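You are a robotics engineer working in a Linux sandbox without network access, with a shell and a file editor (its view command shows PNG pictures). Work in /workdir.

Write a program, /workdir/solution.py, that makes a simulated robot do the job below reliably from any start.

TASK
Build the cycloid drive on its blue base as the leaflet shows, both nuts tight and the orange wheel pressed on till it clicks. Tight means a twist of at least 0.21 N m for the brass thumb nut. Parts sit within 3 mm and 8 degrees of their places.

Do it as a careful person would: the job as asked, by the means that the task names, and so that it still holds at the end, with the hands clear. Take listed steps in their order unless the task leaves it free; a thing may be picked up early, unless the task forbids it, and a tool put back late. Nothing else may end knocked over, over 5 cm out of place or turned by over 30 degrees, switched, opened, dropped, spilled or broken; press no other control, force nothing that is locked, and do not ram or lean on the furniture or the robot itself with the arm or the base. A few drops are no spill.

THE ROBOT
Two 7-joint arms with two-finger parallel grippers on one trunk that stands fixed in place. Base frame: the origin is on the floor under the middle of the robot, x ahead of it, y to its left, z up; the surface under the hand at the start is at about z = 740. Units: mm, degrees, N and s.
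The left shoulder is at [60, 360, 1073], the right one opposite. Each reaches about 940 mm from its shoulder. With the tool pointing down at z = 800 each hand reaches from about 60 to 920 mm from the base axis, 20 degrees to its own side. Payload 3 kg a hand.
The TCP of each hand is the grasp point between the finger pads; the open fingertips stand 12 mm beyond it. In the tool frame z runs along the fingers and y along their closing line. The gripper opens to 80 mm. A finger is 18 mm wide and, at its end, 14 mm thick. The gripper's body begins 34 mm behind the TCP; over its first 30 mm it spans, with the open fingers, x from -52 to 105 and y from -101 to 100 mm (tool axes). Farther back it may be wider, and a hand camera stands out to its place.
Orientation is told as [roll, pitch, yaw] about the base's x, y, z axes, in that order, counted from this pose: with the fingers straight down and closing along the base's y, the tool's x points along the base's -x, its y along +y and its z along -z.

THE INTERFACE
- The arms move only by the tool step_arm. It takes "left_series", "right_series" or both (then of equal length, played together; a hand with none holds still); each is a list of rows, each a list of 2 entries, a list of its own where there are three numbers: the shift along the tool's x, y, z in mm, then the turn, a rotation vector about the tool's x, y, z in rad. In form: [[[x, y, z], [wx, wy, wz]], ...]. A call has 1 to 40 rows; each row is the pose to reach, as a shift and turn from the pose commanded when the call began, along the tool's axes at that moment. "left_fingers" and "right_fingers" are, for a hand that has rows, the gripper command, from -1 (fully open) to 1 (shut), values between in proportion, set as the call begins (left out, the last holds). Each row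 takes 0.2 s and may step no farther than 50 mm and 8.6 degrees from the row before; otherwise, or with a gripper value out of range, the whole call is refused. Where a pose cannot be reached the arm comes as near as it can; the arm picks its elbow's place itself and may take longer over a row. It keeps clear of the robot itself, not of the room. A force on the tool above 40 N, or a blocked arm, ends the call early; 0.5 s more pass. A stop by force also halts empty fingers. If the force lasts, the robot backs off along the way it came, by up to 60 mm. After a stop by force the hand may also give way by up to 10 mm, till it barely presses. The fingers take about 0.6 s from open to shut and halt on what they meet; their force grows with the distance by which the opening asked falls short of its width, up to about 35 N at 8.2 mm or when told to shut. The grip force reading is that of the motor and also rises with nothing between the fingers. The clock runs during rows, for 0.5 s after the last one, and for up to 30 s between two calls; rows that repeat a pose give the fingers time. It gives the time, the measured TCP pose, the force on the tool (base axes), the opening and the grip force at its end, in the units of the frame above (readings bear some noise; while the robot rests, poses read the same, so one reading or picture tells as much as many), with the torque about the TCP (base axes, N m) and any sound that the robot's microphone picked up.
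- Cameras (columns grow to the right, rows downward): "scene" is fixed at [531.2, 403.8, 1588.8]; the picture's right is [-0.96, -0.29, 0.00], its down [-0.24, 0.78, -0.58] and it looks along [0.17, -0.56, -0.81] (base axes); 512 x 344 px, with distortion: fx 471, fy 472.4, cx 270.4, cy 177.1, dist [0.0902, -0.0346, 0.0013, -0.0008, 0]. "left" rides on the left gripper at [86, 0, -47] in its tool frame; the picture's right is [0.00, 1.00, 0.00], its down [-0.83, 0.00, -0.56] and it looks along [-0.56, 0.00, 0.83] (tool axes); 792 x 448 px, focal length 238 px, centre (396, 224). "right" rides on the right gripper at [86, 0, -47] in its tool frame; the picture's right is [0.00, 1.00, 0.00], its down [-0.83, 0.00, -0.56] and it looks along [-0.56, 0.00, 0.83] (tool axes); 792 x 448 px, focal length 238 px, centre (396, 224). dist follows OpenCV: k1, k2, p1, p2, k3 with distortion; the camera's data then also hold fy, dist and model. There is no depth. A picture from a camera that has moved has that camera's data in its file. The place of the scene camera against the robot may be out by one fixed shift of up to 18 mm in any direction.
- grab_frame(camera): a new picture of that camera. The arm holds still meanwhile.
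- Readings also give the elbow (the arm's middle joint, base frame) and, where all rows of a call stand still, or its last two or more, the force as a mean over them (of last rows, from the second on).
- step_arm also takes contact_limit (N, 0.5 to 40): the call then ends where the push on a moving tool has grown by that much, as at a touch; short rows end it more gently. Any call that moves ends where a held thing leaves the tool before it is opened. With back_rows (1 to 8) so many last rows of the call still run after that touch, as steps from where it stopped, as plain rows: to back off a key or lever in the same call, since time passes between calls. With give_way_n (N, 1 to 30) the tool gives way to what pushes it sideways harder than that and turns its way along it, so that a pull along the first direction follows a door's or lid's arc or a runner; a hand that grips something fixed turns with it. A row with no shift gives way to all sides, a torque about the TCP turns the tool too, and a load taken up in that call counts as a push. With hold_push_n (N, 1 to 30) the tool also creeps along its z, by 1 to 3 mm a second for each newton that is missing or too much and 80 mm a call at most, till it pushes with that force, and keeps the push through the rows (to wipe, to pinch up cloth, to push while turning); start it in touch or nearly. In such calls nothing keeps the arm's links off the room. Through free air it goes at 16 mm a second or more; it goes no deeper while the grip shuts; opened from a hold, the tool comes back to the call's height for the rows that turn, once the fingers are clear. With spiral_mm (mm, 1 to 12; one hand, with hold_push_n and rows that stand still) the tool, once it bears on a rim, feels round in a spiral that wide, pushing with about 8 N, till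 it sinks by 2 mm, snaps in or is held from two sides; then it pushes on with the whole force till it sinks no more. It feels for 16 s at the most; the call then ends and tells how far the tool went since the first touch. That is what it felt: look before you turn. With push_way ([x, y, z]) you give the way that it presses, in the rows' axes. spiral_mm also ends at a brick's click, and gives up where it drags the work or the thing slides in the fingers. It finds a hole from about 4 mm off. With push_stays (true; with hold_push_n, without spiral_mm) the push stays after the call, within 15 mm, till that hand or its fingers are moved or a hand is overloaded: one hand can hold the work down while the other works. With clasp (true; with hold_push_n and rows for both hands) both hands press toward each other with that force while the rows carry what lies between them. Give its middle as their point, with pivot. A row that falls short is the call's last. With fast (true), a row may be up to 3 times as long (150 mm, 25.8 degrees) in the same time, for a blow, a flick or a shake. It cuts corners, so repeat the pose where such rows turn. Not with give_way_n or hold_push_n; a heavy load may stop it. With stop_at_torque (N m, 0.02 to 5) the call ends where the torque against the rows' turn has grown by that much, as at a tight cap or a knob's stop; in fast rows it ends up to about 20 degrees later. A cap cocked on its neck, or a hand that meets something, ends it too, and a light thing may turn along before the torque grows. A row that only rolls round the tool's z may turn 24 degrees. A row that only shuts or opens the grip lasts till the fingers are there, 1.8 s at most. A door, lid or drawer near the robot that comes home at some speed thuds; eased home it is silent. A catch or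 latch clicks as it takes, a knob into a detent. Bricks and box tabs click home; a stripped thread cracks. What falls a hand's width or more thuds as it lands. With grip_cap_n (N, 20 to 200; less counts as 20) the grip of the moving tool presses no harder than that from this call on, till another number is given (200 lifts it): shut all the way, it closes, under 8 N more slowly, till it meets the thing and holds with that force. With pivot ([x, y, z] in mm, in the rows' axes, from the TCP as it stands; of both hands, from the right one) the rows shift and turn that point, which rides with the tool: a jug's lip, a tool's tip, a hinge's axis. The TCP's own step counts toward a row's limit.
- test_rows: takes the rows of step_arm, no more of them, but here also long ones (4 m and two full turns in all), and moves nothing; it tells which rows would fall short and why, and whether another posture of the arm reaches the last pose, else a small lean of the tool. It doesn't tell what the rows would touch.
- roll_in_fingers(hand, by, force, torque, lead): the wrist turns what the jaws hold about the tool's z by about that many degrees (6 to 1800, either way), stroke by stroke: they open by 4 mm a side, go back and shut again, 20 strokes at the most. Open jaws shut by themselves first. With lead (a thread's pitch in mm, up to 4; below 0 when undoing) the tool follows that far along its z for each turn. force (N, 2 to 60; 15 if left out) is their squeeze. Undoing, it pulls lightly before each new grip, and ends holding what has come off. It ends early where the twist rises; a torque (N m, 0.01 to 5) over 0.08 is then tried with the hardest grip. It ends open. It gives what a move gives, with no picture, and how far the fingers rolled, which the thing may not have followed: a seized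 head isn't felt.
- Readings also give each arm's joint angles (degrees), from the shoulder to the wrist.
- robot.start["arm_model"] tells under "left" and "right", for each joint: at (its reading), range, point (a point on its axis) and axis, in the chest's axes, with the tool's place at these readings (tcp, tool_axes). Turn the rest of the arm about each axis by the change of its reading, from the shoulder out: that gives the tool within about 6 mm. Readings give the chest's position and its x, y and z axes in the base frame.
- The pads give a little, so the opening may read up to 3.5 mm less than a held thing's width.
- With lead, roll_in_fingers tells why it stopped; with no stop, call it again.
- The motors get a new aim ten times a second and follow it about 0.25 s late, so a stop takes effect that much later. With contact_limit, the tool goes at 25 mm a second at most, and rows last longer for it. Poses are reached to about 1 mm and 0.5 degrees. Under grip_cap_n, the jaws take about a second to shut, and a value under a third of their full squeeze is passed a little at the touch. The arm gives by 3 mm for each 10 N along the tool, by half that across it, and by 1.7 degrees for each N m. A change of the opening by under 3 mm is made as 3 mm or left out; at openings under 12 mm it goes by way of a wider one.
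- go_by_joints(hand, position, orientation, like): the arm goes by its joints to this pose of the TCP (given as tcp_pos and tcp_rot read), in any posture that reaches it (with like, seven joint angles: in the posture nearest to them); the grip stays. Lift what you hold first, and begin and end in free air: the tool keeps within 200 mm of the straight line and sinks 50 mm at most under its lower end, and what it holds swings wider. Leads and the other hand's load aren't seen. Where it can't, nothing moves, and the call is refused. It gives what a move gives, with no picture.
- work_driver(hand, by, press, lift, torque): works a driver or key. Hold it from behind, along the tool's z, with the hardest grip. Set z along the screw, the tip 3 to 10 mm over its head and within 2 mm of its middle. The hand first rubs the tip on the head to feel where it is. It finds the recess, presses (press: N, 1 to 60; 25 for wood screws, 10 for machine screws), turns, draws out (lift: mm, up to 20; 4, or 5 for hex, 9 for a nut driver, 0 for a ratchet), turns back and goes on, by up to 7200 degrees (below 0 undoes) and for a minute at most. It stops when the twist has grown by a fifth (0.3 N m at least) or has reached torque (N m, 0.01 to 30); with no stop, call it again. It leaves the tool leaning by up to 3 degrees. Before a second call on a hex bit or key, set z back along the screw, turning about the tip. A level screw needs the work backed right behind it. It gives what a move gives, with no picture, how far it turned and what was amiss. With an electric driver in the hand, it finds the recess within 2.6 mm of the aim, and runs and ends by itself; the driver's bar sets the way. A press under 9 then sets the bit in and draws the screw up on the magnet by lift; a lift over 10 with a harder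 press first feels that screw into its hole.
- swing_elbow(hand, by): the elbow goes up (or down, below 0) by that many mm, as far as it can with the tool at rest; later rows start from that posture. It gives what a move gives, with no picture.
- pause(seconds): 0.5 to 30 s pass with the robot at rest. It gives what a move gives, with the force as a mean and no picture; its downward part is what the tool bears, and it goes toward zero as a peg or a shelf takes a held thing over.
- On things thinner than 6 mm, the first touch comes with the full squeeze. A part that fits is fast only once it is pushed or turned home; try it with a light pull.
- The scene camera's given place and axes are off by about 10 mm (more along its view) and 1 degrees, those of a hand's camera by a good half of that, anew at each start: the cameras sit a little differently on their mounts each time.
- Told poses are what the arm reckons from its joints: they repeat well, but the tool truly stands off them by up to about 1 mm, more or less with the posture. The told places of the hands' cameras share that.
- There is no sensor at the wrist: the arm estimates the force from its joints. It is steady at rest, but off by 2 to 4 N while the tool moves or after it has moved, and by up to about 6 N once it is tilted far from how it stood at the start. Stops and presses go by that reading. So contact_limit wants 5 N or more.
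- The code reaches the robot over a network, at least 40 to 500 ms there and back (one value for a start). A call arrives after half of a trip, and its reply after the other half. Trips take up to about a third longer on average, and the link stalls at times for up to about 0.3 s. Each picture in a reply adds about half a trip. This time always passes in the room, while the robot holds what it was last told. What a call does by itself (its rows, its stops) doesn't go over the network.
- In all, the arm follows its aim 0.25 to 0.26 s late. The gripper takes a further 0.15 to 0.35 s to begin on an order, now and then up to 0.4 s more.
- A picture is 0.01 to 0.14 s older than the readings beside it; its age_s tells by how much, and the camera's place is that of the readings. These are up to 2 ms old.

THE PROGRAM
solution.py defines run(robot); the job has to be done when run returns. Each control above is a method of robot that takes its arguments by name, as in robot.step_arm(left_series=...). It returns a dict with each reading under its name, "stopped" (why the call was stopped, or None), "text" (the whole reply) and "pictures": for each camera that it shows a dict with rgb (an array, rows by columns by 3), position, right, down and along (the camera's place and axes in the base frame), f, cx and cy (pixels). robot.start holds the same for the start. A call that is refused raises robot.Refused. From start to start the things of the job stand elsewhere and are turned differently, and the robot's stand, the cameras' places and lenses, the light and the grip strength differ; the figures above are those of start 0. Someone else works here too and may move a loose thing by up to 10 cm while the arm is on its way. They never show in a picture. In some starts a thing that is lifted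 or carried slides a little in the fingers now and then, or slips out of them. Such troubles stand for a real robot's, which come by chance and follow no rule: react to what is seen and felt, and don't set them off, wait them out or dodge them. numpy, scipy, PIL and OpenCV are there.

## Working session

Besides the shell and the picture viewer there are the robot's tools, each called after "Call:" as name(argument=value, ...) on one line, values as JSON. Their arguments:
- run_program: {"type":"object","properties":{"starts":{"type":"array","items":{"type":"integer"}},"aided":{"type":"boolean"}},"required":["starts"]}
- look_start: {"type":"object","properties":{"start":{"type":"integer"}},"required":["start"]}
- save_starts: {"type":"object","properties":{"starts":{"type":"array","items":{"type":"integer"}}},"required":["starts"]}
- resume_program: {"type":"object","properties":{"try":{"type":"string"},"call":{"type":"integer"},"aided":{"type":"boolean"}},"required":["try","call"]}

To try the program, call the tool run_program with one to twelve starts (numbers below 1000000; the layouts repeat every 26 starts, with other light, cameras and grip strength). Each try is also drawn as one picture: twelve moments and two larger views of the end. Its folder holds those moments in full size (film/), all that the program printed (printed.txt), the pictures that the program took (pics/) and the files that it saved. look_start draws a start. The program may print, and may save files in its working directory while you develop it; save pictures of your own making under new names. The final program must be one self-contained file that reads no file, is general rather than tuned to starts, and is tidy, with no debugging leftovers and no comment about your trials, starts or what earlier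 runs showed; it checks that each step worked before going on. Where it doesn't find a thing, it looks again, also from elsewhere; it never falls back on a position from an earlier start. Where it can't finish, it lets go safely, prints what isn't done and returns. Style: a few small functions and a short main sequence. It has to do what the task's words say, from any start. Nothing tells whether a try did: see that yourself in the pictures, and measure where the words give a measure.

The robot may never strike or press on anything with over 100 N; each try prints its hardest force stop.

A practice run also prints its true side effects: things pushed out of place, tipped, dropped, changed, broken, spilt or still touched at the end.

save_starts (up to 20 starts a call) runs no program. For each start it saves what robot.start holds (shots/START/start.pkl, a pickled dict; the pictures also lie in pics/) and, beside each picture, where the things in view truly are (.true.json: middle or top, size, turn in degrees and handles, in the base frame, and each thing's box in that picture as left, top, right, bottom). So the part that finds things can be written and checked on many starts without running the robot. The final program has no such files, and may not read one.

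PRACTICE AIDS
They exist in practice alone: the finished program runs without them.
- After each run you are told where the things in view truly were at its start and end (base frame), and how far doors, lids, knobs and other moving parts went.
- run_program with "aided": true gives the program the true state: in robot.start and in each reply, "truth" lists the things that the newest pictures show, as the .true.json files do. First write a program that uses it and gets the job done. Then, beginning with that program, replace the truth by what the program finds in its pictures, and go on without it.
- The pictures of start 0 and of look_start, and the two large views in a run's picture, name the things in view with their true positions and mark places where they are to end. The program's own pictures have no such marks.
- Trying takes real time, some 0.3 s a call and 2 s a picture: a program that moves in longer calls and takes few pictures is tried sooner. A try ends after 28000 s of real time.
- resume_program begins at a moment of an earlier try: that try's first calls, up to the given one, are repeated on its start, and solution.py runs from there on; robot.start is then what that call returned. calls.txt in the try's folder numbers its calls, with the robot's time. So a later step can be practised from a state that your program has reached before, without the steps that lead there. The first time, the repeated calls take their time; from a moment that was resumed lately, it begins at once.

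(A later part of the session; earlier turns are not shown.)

```bash
cd /workdir && ls -la . src dev && cat build.sh && wc -l src/* dev/dbg.py && cat src/a_model.py
```

```text
.:
total 40
drwxr-xr-x  8 agent agent 4096 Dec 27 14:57 .
drwxr-xr-x 22 root  root  4096 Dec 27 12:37 ..
-rwxr-xr-x  1 agent agent  244 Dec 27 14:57 build.sh
drwxr-xr-x  2 agent agent 4096 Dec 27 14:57 dev
drwxr-xr-x  2 agent agent 4096 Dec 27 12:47 pics
drwxr-xr-x 25 agent agent 4096 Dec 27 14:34 runs
drwxr-xr-x 28 agent agent 4096 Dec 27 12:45 shots
-rw-r--r--  1 agent agent 3873 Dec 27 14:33 solution.py
drwxr-xr-x  2 agent agent 4096 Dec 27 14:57 src
drwxr-xr-x  3 agent agent 4096 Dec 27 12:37 start0

dev:
total 148
drwxr-xr-x 2 agent agent 4096 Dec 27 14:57 .
drwxr-xr-x 8 agent agent 4096 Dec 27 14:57 ..
-rw-r--r-- 1 agent agent 1738 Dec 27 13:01 ba0.pkl
-rw-r--r-- 1 agent agent 3133 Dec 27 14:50 cal12.pkl
-rw-r--r-- 1 agent agent 1772 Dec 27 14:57 dbg.py
-rw-r--r-- 1 agent agent  954 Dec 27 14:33 e1.py
-rw-r--r-- 1 agent agent 1205 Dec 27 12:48 geo.py
-rw-r--r-- 1 agent agent 1875 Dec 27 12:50 lib0.py
-rw-r--r-- 1 agent agent 2919 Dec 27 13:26 lib1.py
-rw-r--r-- 1 agent agent 2578 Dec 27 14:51 lv.py
-rw-r--r-- 1 agent agent  658 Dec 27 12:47 show.py
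-rw-r--r-- 1 agent agent  648 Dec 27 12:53 sp.py
-rw-r--r-- 1 agent agent  861 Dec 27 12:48 t1.py
-rw-r--r-- 1 agent agent 1179 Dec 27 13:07 t10.py
-rw-r--r-- 1 agent agent 2302 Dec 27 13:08 t11.py
-rw-r--r-- 1 agent agent 1462 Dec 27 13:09 t12.py
-rw-r--r-- 1 agent agent  301 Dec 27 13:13 t13.py
-rw-r--r-- 1 agent agent  915 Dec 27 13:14 t14.py
-rw-r--r-- 1 agent agent  988 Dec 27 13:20 t15.py
-rw-r--r-- 1 agent agent  835 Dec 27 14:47 t16.py
-rw-r--r-- 1 agent agent  767 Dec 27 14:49 t17.py
-rw-r--r-- 1 agent agent 1314 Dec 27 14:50 t18.py
-rw-r--r-- 1 agent agent  433 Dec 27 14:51 t19.py
-rw-r--r-- 1 agent agent  790 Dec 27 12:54 t2.py
-rw-r--r-- 1 agent agent 1909 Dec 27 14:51 t20.py
-rw-r--r-- 1 agent agent  771 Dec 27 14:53 t21.py
-rw-r--r-- 1 agent agent 1721 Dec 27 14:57 t22.py
-rw-r--r-- 1 agent agent 1859 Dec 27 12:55 t3.py
-rw-r--r-- 1 agent agent 1080 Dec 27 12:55 t4.py
-rw-r--r-- 1 agent agent 3087 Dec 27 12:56 t5.py
-rw-r--r-- 1 agent agent 2563 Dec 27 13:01 t6.py
-rw-r--r-- 1 agent agent 2614 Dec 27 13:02 t7.py
-rw-r--r-- 1 agent agent 1002 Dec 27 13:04 t8.py
-rw-r--r-- 1 agent agent  995 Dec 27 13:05 t9.py
-rw-r--r-- 1 agent agent  493 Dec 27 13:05 t9b.py
-rw-r--r-- 1 agent agent  225 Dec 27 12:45 tri.py
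-rw-r--r-- 1 agent agent 2168 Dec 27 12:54 vis.py

src:
total 60
drwxr-xr-x 2 agent agent  4096 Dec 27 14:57 .
drwxr-xr-x 8 agent agent  4096 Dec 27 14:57 ..
-rw-r--r-- 1 agent agent  5759 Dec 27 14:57 a_model.py
-rw-r--r-- 1 agent agent 11457 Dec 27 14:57 b_vision.py
-rw-r--r-- 1 agent agent 10419 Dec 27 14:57 c_arm.py
-rw-r--r-- 1 agent agent 19359 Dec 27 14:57 d_job.py
#!/bin/bash
# build.sh [final]
cd /workdir
if [ "$1" = final ]; then cat src/*.py | grep -v '#DBG' > solution.py; else cat src/*.py dev/dbg.py $1 > solution.py; fi
python -c "import ast;ast.parse(open('solution.py').read())"; wc -l solution.py
  148 src/a_model.py
  229 src/b_vision.py
  224 src/c_arm.py
  435 src/d_job.py
   30 dev/dbg.py
 1066 total
"""Builds the cycloid drive on its blue base, in the order of the leaflet.

Lengths are in mm, angles in degrees, forces in N and torques in N m.
"""
from dataclasses import dataclass, replace

import cv2
import numpy as np
from scipy.optimize import least_squares
from scipy.spatial.transform import Rotation

UP = np.array([0.0, 0.0, 1.0])


class Trouble(Exception):
    """A step did not work and cannot be put right."""


def spin(yaw, pitch=0.0):
    """Turn about the vertical, after a lean that swings a downward axis ahead."""
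    return Rotation.from_euler("ZY", [yaw, -pitch], degrees=True).as_matrix()


def heading(angle):
    """Level unit vectors for one or more angles."""
    angle = np.radians(angle)
    return np.stack([np.cos(angle), np.sin(angle), 0 * angle], -1)


def bearing(vector):
    return np.degrees(np.arctan2(vector[1], vector[0]))


def wrap(angle, period=360):
    return (angle + period / 2) % period - period / 2


def gap(a, b):
    """Level distance between two points."""
    return np.hypot(a[0] - b[0], a[1] - b[1])


# ---------------------------------------------------------------- the kit

TABLE = 740
STAND = 50           # from the tray's floor to the top of the blue plate
TRAY_HALF = np.array([155.0, 286.0])
PIN_CIRCLE, POST_SPAN, HOLE_CIRCLE, THROW = 46.0, 70.0, 28.4, 3.45


def wall(corners, low, high, count, closed=True):
    """Edge points (x, y, low, high, normal x, normal y) along a path with the thing on its left."""
    path = np.vstack([corners, corners[:1]]) if closed else np.array(corners, float)
    run = np.r_[0, np.cumsum(np.linalg.norm(np.diff(path, axis=0), axis=1))]
    at = (np.arange(count) + 0.5) / count * run[-1]
    here, behind, ahead = (np.c_[np.interp(at + d, run, path[:, 0]), np.interp(at + d, run, path[:, 1])]
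                           for d in (0, -0.3, 0.3))
    way = (ahead - behind) / np.linalg.norm(ahead - behind, axis=1, keepdims=True)
    return np.c_[here, np.full(count, low), np.full(count, high), way[:, 1], -way[:, 0]]


def circle(radius, centre=(0, 0)):
    return np.reshape(radius, (-1, 1)) * heading(np.arange(360.0))[:, :2] + centre[:2]


def drum(radius, low, high, count=40):
    return wall(circle(radius), low, high, count)


def hull(*shapes):
    return cv2.convexHull(np.vstack(shapes).astype(np.float32))[:, 0].astype(float)


def disc_edges():
    turn = np.arange(360.0)
    edges = wall((PIN_CIRCLE * heading(turn + 36) - THROW * heading(6 * turn + 36))[:, :2], 0, 8, 70)
    edges[:, :2] -= 9.5 * edges[:, 4:]
    return edges


def bridge_edges():
    bar = wall(hull(circle(11.8, (-70, 0)), circle(11.8, (70, 0))), 0, 8, 90)
    boss = drum(21.9, 0, 8)
    return np.vstack([bar[abs(bar[:, 0]) > 20], boss[abs(boss[:, 1]) > 14]])


def ring(outer, inner, height):
    return np.vstack([drum(outer, height, height, 32), wall(circle(inner)[::-1], height, height, 32)])


@dataclass(frozen=True, eq=False)
class Kind:
    name: str
    tone: str             # the colour that its edges enclose
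    contrast: float       # the step in that tone which counts as a full edge
    edges: np.ndarray
    columns: tuple        # its bulk as upright cylinders (x, radius, top); the fingers take the first
    grip: float = 0       # height of the TCP over its foot
    period: float = 0     # after this turn its edges look the same; 0 if they are round
    key: float = 0        # after this turn it fits again; 0 if it fits any way round
    count: int = 1
    rest: float = 0       # height of its foot over the tray

    @property
    def width(self):
        return 2 * self.columns[0][1]

    @property
    def radius(self):
        return max(abs(x) + radius for x, radius, _ in self.columns)


TRAY = Kind("tray", "beige", 0.12, wall(TRAY_HALF * [[1, 1], [-1, 1], [-1, -1], [1, -1]], 0, 3, 100),
            ((0, 286, 0),), period=180)
BASE = Kind("base", "blue", 0.6, wall(hull(circle(56.6), circle(11.9, (0, 69.8)), circle(11.9, (0, -69.8))), -8, 0, 120),
            ((0, 82, 0),), period=180)
CAM = Kind("cam", "red", 0.6, drum(9.7, 0, 19), ((0, 10, 19),), 16, key=360)
CAM_HOLE = Kind("cam's hole", "dark", 0.3, wall(np.maximum(circle(3.9), [-2.6, -9]) - [THROW, 0], 19, 19, 30),
                ((0, 4, 19),), period=360)
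CAM_BEARING = Kind("cam bearing", "dark", 0.35, ring(14.3, 12, 16), ((0, 16, 16),), 15)
ROLLER = Kind("roller", "light", 0.3, ring(9, 3.8, 16.5), ((0, 9, 18),), 17, count=6)
DISC = Kind("lobed disc", "yellow", 0.6, disc_edges(), ((0, 20, 18), (0, 40.5, 8)), 22, 72, 72)
HUB = Kind("hub", "green", 0.4, drum(33.3, 19.5, 23, 60), ((0, 8.5, 50), (0, 34, 23)), 41, key=72)
SPACER = Kind("spacer", "dark", 0.6, np.vstack([drum(7.6, 1.4, 25.3), drum(3, 25.5, 25.5, 16)]),
              ((0, 8, 25.5),), 25, count=2)
BRIDGE = Kind("bridge", "purple", 0.4, bridge_edges(),
              ((0, 21.5, 8), *((x, 12.5, 8) for x in (-70, -56, -42, -28, 28, 42, 56, 70))), 13, 180, 180, rest=10)
TOP_BEARING = Kind("top bearing", "red", 0.25, ring(13.4, 10.3, 10), ((0, 15, 10),), 13.5)
NUT = Kind("nut", "yellow", 0.5, drum(13.4, 5, 14.5), ((0, 14, 15),), 14.5, count=2)
WHEEL = Kind("wheel", "red", 0.35, drum(22.8, 0.8, 13.5), ((0, 23.5, 14),), 14)
PARTS = BRIDGE, DISC, HUB, WHEEL, TOP_BEARING, CAM, NUT, CAM_BEARING, ROLLER, SPACER


@dataclass(eq=False)
class Thing:
    kind: Kind
    pos: np.ndarray       # the middle of its foot; of the base, the middle of the plate's top
    yaw: float = 0.0
    score: float = 0.0    # the share of its edges that a picture showed

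    def at(self, x=0.0, y=0.0, z=0.0):
        return self.pos + spin(self.yaw) @ [x, y, z]

    def columns(self):
        """Rows of (x, y, top, radius)."""
        return [[*self.at(x, 0, top), radius] for x, radius, top in self.kind.columns]
```

```bash
cd /workdir && cat src/b_vision.py
```

```text
# ---------------------------------------------------------------- seeing

CAMERA_PLACE = np.array([86.0, 0.0, -47.0])
CAMERA_AXES = np.array([[0, 1, 0], [-0.8271, 0, -0.5621], [-0.5621, 0, 0.8271]]).T
TONES = {
    "light": lambda r, g, b: np.minimum(np.minimum(r, g), b),
    "dark": lambda r, g, b: -np.maximum(np.maximum(r, g), b),
    "red": lambda r, g, b: r - np.maximum(g, b),
    "green": lambda r, g, b: g - np.maximum(r, b),
    "blue": lambda r, g, b: np.minimum(g, b) - r,
    "yellow": lambda r, g, b: np.minimum(r, g) - b,
    "purple": lambda r, g, b: np.minimum(r, b) - g,
    "beige": lambda r, g, b: np.minimum(r - b, 0.45),
}


def sample(image, pixels):
    flat = np.asarray(pixels, np.float32).reshape(-1, 2)
    padded = np.resize(flat, (len(flat) // 1024 + 1, 1024, 2))
    values = cv2.remap(image, padded, None, cv2.INTER_LINEAR, borderMode=cv2.BORDER_REPLICATE)
    return values.reshape(-1, *image.shape[2:])[:len(flat)].reshape(pixels.shape[:-1] + image.shape[2:])


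class Shot:
    """A picture of a hand's camera, with the pose of the tool that it was taken from.

    mount is the camera's error: a shift and a turn in its own axes, and a zoom in per cent.
    """

    def __init__(self, picture, pos, rot, opening, mount):
        self.rgb = cv2.GaussianBlur(picture["rgb"].astype(np.float32), (0, 0), 0.6)
        self.focal, self.centre = picture["f"], np.array([picture["cx"], picture["cy"]])
        self.pos, self.rot, self.opening, self.mount = pos, rot, opening, mount
        self.tones = {}

    def tone(self, name):
        if name not in self.tones:
            self.tones[name] = TONES[name](*cv2.split(np.log(self.rgb + 10)))
        return self.tones[name]

    @property
    def eye(self):
        return self.pos + self.rot @ (CAMERA_PLACE + CAMERA_AXES @ self.mount[:3])

    def project(self, points):
        axes = self.rot @ CAMERA_AXES @ Rotation.from_rotvec(self.mount[3:6], degrees=True).as_matrix()
        seen = (points - self.eye) @ axes
        zoom = self.focal * (1 + self.mount[6] / 100)
        return self.centre + zoom * seen[..., :2] / np.maximum(seen[..., 2:], 1)

    def shows(self, pixels):
        return (abs(pixels - self.centre) < self.centre - 4).all(-1)


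def silhouette(shot, kind, pos, rot):
    """The edge points of a thing as the camera sees them, their outward normals and their tangents."""
    edges = kind.edges
    eye = (shot.eye - pos) @ rot
    facing = ((eye[:2] - edges[:, :2]) * edges[:, 4:]).sum(1) > 0
    points = np.c_[edges[:, :2], np.where(facing, edges[:, 2], edges[:, 3])]
    normals = np.c_[edges[:, 4:], np.zeros(len(edges))]
    return pos + points @ rot.T, normals @ rot.T, np.cross(UP, normals) @ rot.T


def pad_edges(shot):
    """The same for the dark finger pads."""
    lines = [((9.13, 2, 10.17), (9.13, 7, 10.17), (0, 0, 1)), ((9.13, 9.45, 8), (9.13, 9.45, -4), (0, 1, 0)),
             ((7.5, 8.13, -5.29), (-6, 8.13, -5.29), (0, 1, 0)), ((-7.8, 1.5, -5.29), (-7.8, 6.5, -5.29), (-1, 0, 0))]
    rows = [(np.add(point, [0, shot.opening / 2, 0]) * side, np.multiply(out, side), np.subtract(b, a) * side / 10)
            for a, b, out in lines for side in ([1, 1, 1], [1, -1, 1]) for point in np.linspace(a, b, 8)]
    points, normals, tangents = np.transpose(rows, (1, 0, 2)) @ shot.rot.T
    return shot.pos + points, normals, tangents


def across(shot, points, normals, tangents):
    """Pixels of edge points, and the unit steps that cross the edges outward in the picture."""
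    pixels = shot.project(points)
    steps = (shot.project(points + 0.1 * tangents) - pixels)[:, ::-1] * [1, -1]
    steps *= np.sign(((shot.project(points + 0.1 * normals) - pixels) * steps).sum(1))[:, None]
    return pixels, steps / (np.linalg.norm(steps, axis=1, keepdims=True) + 1e-12)


def find_edges(shot, tone, contrast, edges, reach):
    """Where the edges really lie, within reach pixels: pixels, directions across, and how clearly each shows."""
    pixels, steps = across(shot, *edges)
    offsets = np.arange(-reach - 2.5, reach + 2.6, 0.25)
    lines = pixels[:, None] + offsets[:, None] * steps[:, None]
    tones, colours, offsets = sample(shot.tone(tone), lines), sample(shot.rgb, lines), offsets[5:-5]
    clear = np.clip((tones[:, :-10] - tones[:, 10:]) / contrast, 0, 1) * shot.shows(pixels)[:, None]
    slope = np.linalg.norm(colours[:, 3:-7] - colours[:, 7:-3], axis=2)
    best = np.argmax(clear * np.sqrt(slope) * np.exp(-0.5 * (offsets / reach) ** 2), 1)[:, None]
    crest = np.clip(slope - 0.6 * np.take_along_axis(slope, best, 1), 0, None) * (abs(offsets - offsets[best]) < 1.3)
    shift = (crest * offsets).sum(1) / (crest.sum(1) + 1e-9)
    return pixels + shift[:, None] * steps, steps, np.take_along_axis(clear, best, 1)[:, 0]


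def fit_edges(model, guess, spread, reaches=(3, 2, 1.5)):
    """Varies the numbers in guess, by about spread, till the model's edges lie on those in the pictures.

    model(numbers) lists (shot, tone, contrast, edges). Gives the numbers and the share of edges that fit.
    """
    guess, spread = np.array(guess, float), np.array(spread, float)
    change = np.zeros(len(guess))
    for reach in reaches:
        found = [find_edges(*part, reach) for part in model(guess + change * spread)]
        pixels, steps, clear = (np.concatenate(column) for column in zip(*found))

        def misses(change):
            now = np.concatenate([shot.project(edges[0]) for shot, _, _, edges in model(guess + change * spread)])
            return ((now - pixels) * steps).sum(1)

        def costs(change):
            miss = misses(change) / (0.25 * reach)
            return np.r_[np.sign(miss) * clear * np.sqrt(np.log1p(miss ** 2)), change]

        change = least_squares(costs, change, max_nfev=8).x
    return guess + change * spread, np.mean(clear * (abs(misses(change)) < 1.2))


def refine(shot, thing, spread=(3, 3, 0.01, 5), reaches=(3, 2, 1.5)):
    """The thing, moved (x, y, z, yaw) to where the picture shows it."""
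    kind = thing.kind

    def model(x):
        return [(shot, kind.tone, kind.contrast, silhouette(shot, kind, x[:3], spin(x[3])))]

    spread = np.multiply(spread, [1, 1, 1, kind.period > 0])
    x, score = fit_edges(model, [*thing.pos, thing.yaw], spread, reaches)
    return Thing(kind, x[:3], x[3], score)


def search(shot, thing, span, turn):
    """The thing, moved to the best match within span mm and turn degrees, from coarse to fine."""
    kind, tone = thing.kind, shot.tone(thing.kind.tone)
    while span > 1.5:
        step = span / 5
        shifts = np.mgrid[-5:6, -5:6, 0:1].reshape(3, -1).T * step
        turn_step = np.degrees(step / kind.radius)
        tried = []
        for yaw in thing.yaw + (np.arange(-turn, turn + 1e-6, turn_step) if kind.period else np.zeros(1)):
            points, normals, _ = silhouette(shot, kind, thing.pos, spin(yaw))
            inner, outer = (shot.project(points + side * max(step, 1) * normals + shifts[:, None]) for side in (-1, 1))
            rise = (sample(tone, inner) - sample(tone, outer)) * shot.shows(inner) / kind.contrast
            scores = np.tanh(rise).mean(1)
            tried.append(Thing(kind, thing.pos + shifts[scores.argmax()], yaw, scores.max()))
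        thing = max(tried, key=lambda t: t.score)
        span, turn = 1.5 * step, 1.5 * turn_step
    return thing


def detect(shot, kind, centre, half, least=0.6):
    """All things of a kind that stand at the height of centre, within half (x, y) of it; the clearest first."""
    cell = max(1.5, kind.radius / 15)
    grid = centre + np.moveaxis(np.mgrid[-half[0]:half[0]:cell, -half[1]:half[1]:cell, 0:1][..., 0], 0, -1)
    pixels = shot.project(grid + kind.edges[:, 2:4].mean() * UP)
    tone = sample(shot.tone(kind.tone), pixels)
    tone = np.where(shot.shows(pixels), tone - np.median(tone), 0).astype(np.float32)
    if kind.edges[0, 2] == kind.edges[0, 3]:
        size = int(kind.radius / cell) + 2
        kernel = np.zeros((2 * size + 1, 2 * size + 1), np.float32)
        for side in (-1, 1):
            spots = np.round((kind.edges[:, :2] + side * kind.edges[:, 4:]) / cell).astype(int) + size
            np.add.at(kernel, tuple(spots.T), -side / len(spots))
        blobs, span = cv2.filter2D(tone, -1, kernel), 3
    else:
        blobs = cv2.GaussianBlur(tone, (0, 0), 0.6 * min(kind.radius, 130) / cell)
        span = np.clip(0.3 * kind.radius, 7, 60)
    peaks = (blobs == cv2.dilate(blobs, np.ones((9, 9)))) & (blobs > 0.2 * kind.contrast)
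    found = []
    for seed in grid[peaks][np.argsort(-blobs[peaks])][:30]:
        thing = search(shot, Thing(kind, seed), span, kind.period / 2)
        if thing.score > 0.6 * least:
            found.append(refine(shot, thing))
    found = sorted((t for t in found if t.score > least), key=lambda t: -t.score)
    return [t for i, t in enumerate(found) if all(gap(t.pos, u.pos) > kind.radius for u in found[:i])]


def cam_yaw(shot, cam):
    """The way from the cam's hole to its middle, or None if the hole doesn't show."""
    hole = search(shot, Thing(CAM_HOLE, cam.pos), 1.6, 180)
    hole = refine(shot, hole, (0.5, 0.5, 0.01, 20), (2, 1.5))
    way = cam.pos - hole.at(-THROW)
    return bearing(way) if hole.score > 0.7 and abs(np.linalg.norm(way) - THROW) < 1.2 else None


def pin_scores(shot, hub, yaws):
    """For each yaw of the hub, how plainly the sides of its bright pins show under the flange."""
    axes = hub.pos + HOLE_CIRCLE * heading(yaws[:, None] + 72.0 * np.arange(5))
    points = axes[:, :, None] + np.arange(2.0, 17)[:, None] * UP
    sight = shot.eye - points
    under = points + sight * ((hub.pos[2] + 19 - points[..., 2:]) / sight[..., 2:]) - hub.pos
    open_view = np.linalg.norm(under[..., :2], axis=-1, keepdims=True) > 35
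    side = np.cross(UP, sight)
    side /= np.linalg.norm(side, axis=-1, keepdims=True)
    steps = []
    for way in (-side, side):
        inner, outer = (np.log(sample(shot.rgb, shot.project(points + r * way)) + 10) for r in (2.4, 3.6))
        steps.append(np.linalg.norm(((inner - outer) * open_view).sum(2), axis=-1))
    scores = np.sqrt(steps[0] * steps[1]).sum(1) / (open_view.sum((1, 2, 3)) + 4)
    return scores / scores.mean()


def rough_mount(shot):
    """The camera's shift on its mount, from where it shows the finger pads."""
    points, normals, _ = pad_edges(shot)
    shifts = np.mgrid[-16:16:0.8, -16:16:0.8, -22:22:1.5].reshape(3, -1).T
    moved = points - (shifts @ (shot.rot @ CAMERA_AXES).T)[:, None]
    inner, outer = (sample(shot.tone("dark"), shot.project(moved + side * normals)) for side in (-1, 1))
    return np.r_[shifts[np.tanh((inner - outer) / 0.5).mean(1).argmax()], np.zeros(4)]


def fit_mount(shots, base, base_spread):
    """The camera's mount and the base, fitted together to the pads and the plate in several pictures."""

    def model(x):
        parts = []
        for k, shot in enumerate(shots):
            shot.mount = x[:7]
            place = x[7:10] + x[11 + 3 * k:14 + 3 * k]
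            parts += [(shot, "dark", 0.7, pad_edges(shot)),
                      (shot, BASE.tone, BASE.contrast, silhouette(shot, BASE, place, spin(x[10])))]
        return parts

    guess = np.r_[shots[0].mount, base.pos, base.yaw, np.zeros(3 * len(shots))]
    spread = np.r_[[5, 5, 5, 1, 1, 1, 0.3], base_spread, np.full(3 * len(shots), 0.1)]
    x, score = fit_edges(model, guess, spread, (8, 5, 3, 2, 1.5))
    return x[:7], Thing(BASE, x[7:10], x[10], score)
```

```bash
cd /workdir && cat src/c_arm.py
```

```text
# ---------------------------------------------------------------- the arms

DOWN = np.diag([-1.0, 1.0, -1.0])
TRAVEL = TABLE + 162     # at this height a held part clears all that stands on the tray
REACH = 714              # from the shoulder to the wrist
YAW_STEP = 6


class Slipped(Exception):
    """The part is not in the fingers, or not as it should be."""


class Arm:
    """One arm. Its tool's attitude is a yaw and a pitch about the closing line (see spin)."""

    def __init__(self, robot, side):
        self.robot, self.side, self.sign = robot, side, 1 if side == "left" else -1
        self.shoulder = np.array([60.0, 360 * self.sign, 1073])
        self.reply, self.mount, self.held, self.heard = robot.start, np.zeros(7), None, ""
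        self.calibrated = self.parked = False
        self.aim, self.aim_rot, self.yaw, self.pitch = self.pos, self.rot, self.read_yaw(), -self.read("tcp_rot")[1]

    def read(self, name):
        return self.reply[f"{self.side}_{name}"]

    @property
    def pos(self):
        return np.array(self.read("tcp_pos"), float)

    @property
    def rot(self):
        return Rotation.from_euler("xyz", self.read("tcp_rot"), degrees=True).as_matrix() @ DOWN

    def read_yaw(self):
        middle = np.mean(self.yaw_range(self.pos))
        return middle + wrap(self.read("tcp_rot")[2] - middle)

    def yaw_range(self, pos):
        return bearing(pos - self.shoulder) - 50 * self.sign + np.array([-153, 153])

    def stretch(self, pos, yaw=0.0, pitch=0.0):
        """How far the wrist is from the shoulder with the tool at this pose."""
        axis = spin(yaw, pitch) @ -UP
        wrist = pos - 207 * axis - self.shoulder
        return np.hypot(wrist @ axis, np.linalg.norm(np.cross(wrist, axis)) - 88)

    def send(self, rows, opening=None, **limits):
        if opening is not None:
            limits[f"{self.side}_fingers"] = float(np.clip(1 - opening / 40, -1, 1))
        self.reply = self.robot.step_arm(**{f"{self.side}_series": rows}, **limits)
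        self.heard += "".join(line for line in self.reply["text"].splitlines() if line.startswith("heard"))
        self.parked = False
        note_call(self, len(rows), limits)  #DBG

    def move(self, pos=None, yaw=None, pitch=None, step=45, turn=20, rest=0, opening=None, **limits):
        """Goes straight to a pose, drawn in where that is out of reach. Tells whether it got there unstopped."""
        start = np.r_[self.aim, self.yaw, self.pitch]
        goal = np.r_[self.aim if pos is None else pos, self.yaw if yaw is None else yaw,
                     self.pitch if pitch is None else pitch]
        angle = np.hypot(*(goal - start)[3:])
        count = int(min(np.ceil(max(np.linalg.norm((goal - start)[:3]) / step, angle / turn, 1)), 40 - rest))
        rows, rotvec = [], np.zeros(3)
        for pose in np.linspace(start, goal, count + 1)[1:]:
            pos, rot = pose[:3], spin(*pose[3:]) @ DOWN
            pos = pos - max(self.stretch(pos, *pose[3:]) - REACH - 2, 0) * heading(bearing(pos - self.shoulder))
            before, rotvec = rotvec, Rotation.from_matrix(self.aim_rot.T @ rot).as_rotvec()
            if before @ rotvec < -0.2:
                rotvec = rotvec * (1 - 2 * np.pi / np.linalg.norm(rotvec))
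            rows.append([((pos - self.aim) @ self.aim_rot).tolist(), rotvec.tolist()])
        if angle / count > 7 or step > 45:
            limits["fast"] = True
        self.send(rows + rows[-1:] * rest, opening, **limits)
        arrived = not self.reply["stopped"] and "out of reach" not in self.reply["text"]
        self.aim, self.aim_rot, self.yaw, self.pitch = pos, rot, goal[3], goal[4]
        if not arrived or "hold_push_n" in limits:
            self.aim = self.pos
        if not arrived and angle > 0:
            self.aim_rot, self.yaw, self.pitch = self.rot, self.read_yaw(), -self.read("tcp_rot")[1]
        if arrived and rest and not limits.keys() - {"fast", f"{self.side}_fingers"}:
            self.learn_aim()
        if self.held and self.read("opening") < self.held.kind.width - 5:
            raise Slipped(f"the {self.held.kind.name} left the fingers")
        return arrived

    def learn_aim(self):
        """At rest in free air the readings tell where the arm's own aim lies, save for some sticking."""
        miss = self.pos - self.aim
        self.aim = self.aim + miss * (0.8 if np.linalg.norm(miss) > 1.2 else 0.4)
        self.aim_rot = Rotation.from_matrix([self.aim_rot, self.rot]).mean([0.6, 0.4]).as_matrix()

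    def rise(self, height=TRAVEL, step=40, rest=0):
        if self.aim[2] < height - 3:
            self.move(np.r_[self.aim[:2], height], step=step, rest=rest)

    def travel(self, pos, yaw, pitch=0.0, height=TRAVEL, rest=0, opening=None):
        """Goes up, then across to above pos."""
        self.rise()
        goal = np.r_[pos[:2], height]
        for _ in range(2):
            if self.move(goal, yaw, pitch, 35 if self.held else 60, rest=rest, opening=opening):
                return
        raise Trouble(f"the {self.side} arm is held up on its way")

    def park(self):
        if not self.parked:
            self.travel(self.shoulder + [440, 70 * self.sign, 0], 0, height=TRAVEL + 90)
            self.parked = True

    def fingers(self, opening):
        self.send([[[0, 0, 0], [0, 0, 0]]], opening)

    def press(self, force, rows=3, **limits):
        """Bears straight down with this force, and gives the height that the tool came to."""
        way = (-UP @ self.aim_rot).tolist()
        self.send([[[0, 0, 0], [0, 0, 0]]] * rows, hold_push_n=force, push_way=way, **limits)
        self.aim = self.pos
        return self.pos[2]

    def look(self):
        picture = self.robot.grab_frame(camera=self.side)["pictures"][self.side]
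        note_shot(self)  #DBG
        return Shot(picture, self.pos, self.rot, self.read("opening"), self.mount)

    def take(self, thing):
        """Shuts the fingers on a thing and keeps its place in them, in axes that turn with the tool's yaw."""
        self.fingers(0)
        if abs(self.read("opening") + 1 - thing.kind.width) > 2.5:
            raise Slipped(f"the fingers did not shut on the {thing.kind.name}")
        yaw = self.read_yaw()
        self.held = Thing(thing.kind, (thing.pos - self.pos) @ spin(yaw) * [1, 0, 1], thing.yaw - yaw)

    def carried(self):
        """The held thing, where the arm reckons it to be."""
        yaw = self.read_yaw()
        return Thing(self.held.kind, self.pos + spin(yaw) @ self.held.pos, self.held.yaw + yaw)

    def release(self, width):
        self.held = None
        self.fingers(width + 8)


# ---------------------------------------------------------------- choosing a grasp

def hand_points(opening):
    """Points on the outside of the hand (tool axes), each with the extra nearness that it is allowed from above."""

    def slab(xs, ys, z, allowed=0):
        return [(x, y, z, allowed) for x in xs for y in ys]

    points = []
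    for z, outside in ((12, 14.5), (-5, 14.5), (-15, 21), (-25, 27)):
        ys = opening / 2 + np.linspace(0, outside, 4)
        points += slab((-9, 0, 9), np.r_[ys, -ys], z, 4)
    along = np.linspace(-102, 102, 27)
    points += slab((-17, -6, 6, 17), along, -34) + slab((-28, 28), along, -52) + slab((-32, 32), along, -100)
    points += slab((-53, -41, -29), along[11:16], -41) + slab((-53,), along[11:16], -85)
    points += slab((40, 50, 60), (-8, 0, 8), -60) + slab((72, 82, 92, 102), along[10:17], -46)
    return np.array(points + slab((112,), along[10:17], -60))


def clearance(points, columns, tray):
    """The least room between hand points (x, y, z, allowed) and the columns, the tray's rim and what is around it."""
    height = points[:, 2] + points[:, 3]
    beside = np.linalg.norm(points[:, None, :2] - columns[:, :2], axis=2) - columns[:, 3] - 1.5
    x, y, z = ((points[:, :3] - tray.pos) @ spin(tray.yaw)).T
    inside = np.minimum(TRAY_HALF[0] - abs(x), TRAY_HALF[1] - abs(y))
    rim = np.maximum(inside - 6, z - 4)
    bins = np.maximum(TRAY_HALF[1] + 10 - abs(y), z - 55)
    leaflet = TRAY_HALF[0] + 22 + 0.45 * z - x
    return min(np.maximum(beside, height[:, None] - columns[:, 2]).min(), rim.min(), bins.min(), leaflet.min())


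def grip_height(kind, pitch):
    return kind.grip + 9 * abs(np.sin(np.radians(pitch))) - 12 * (1 - np.cos(np.radians(pitch)))


def pose_costs(arm, thing, yaws, pitch, columns, tray):
    """For each yaw, what speaks against holding the thing where it is; infinite where that can't be done."""
    pos = thing.pos + grip_height(thing.kind, pitch) * UP
    columns = np.array([c for c in columns + thing.columns()[1:] if gap(c, pos) < 150 + c[3]] + [[0, 0, 0, 0]])
    hand = hand_points(thing.kind.width + 10)
    low, high = arm.yaw_range(pos)
    costs = np.full(len(yaws), np.inf)
    for i, yaw in enumerate(yaws):
        stretch = arm.stretch(pos, yaw, pitch)
        if low <= yaw <= high and stretch <= REACH:
            room = clearance(np.c_[pos + hand[:, :3] @ (spin(yaw, pitch) @ DOWN).T, hand[:, 3]], columns, tray)
            if room > 2:
                costs[i] = 1.5 * max(6 - room, 0) ** 2 + 0.5 * max(stretch - 700, 0)
    return costs


@dataclass
class Move:
    cost: float
    arm: Arm
    thing: Thing
    goal: Thing
    pitch: float
    pick_yaw: float
    place_yaw: float


def plan_move(arm, thing, goal, pitches, columns, tray, key=0, liked_yaw=0):
    """The best way for an arm to carry a thing to its goal, or None."""
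    picks = np.arange(-300.0, 300, YAW_STEP)
    places = picks + (wrap(goal.yaw - thing.yaw, YAW_STEP) if key else 0)
    turns = places - picks[:, None]
    misfit = abs(wrap(thing.yaw + turns - goal.yaw, key)) > 1 if key else np.zeros(turns.shape, bool)
    best = None
    for pitch in pitches:
        if best and best.cost < abs(pitch):
            break
        costs = pose_costs(arm, thing, picks, pitch, columns, tray)[:, None]
        if np.isfinite(costs.min()):
            costs = costs + pose_costs(arm, goal, places, pitch, columns, tray) + abs(pitch)
            costs += 0.02 * (abs(turns) + abs(picks - arm.yaw)[:, None]) + 0.04 * abs(places - liked_yaw)
            costs[misfit] = np.inf
            i, j = np.unravel_index(costs.argmin(), costs.shape)
            if costs[i, j] < (best.cost if best else np.inf):
                best = Move(costs[i, j], arm, thing, goal, pitch, picks[i], places[j])
    return best
```

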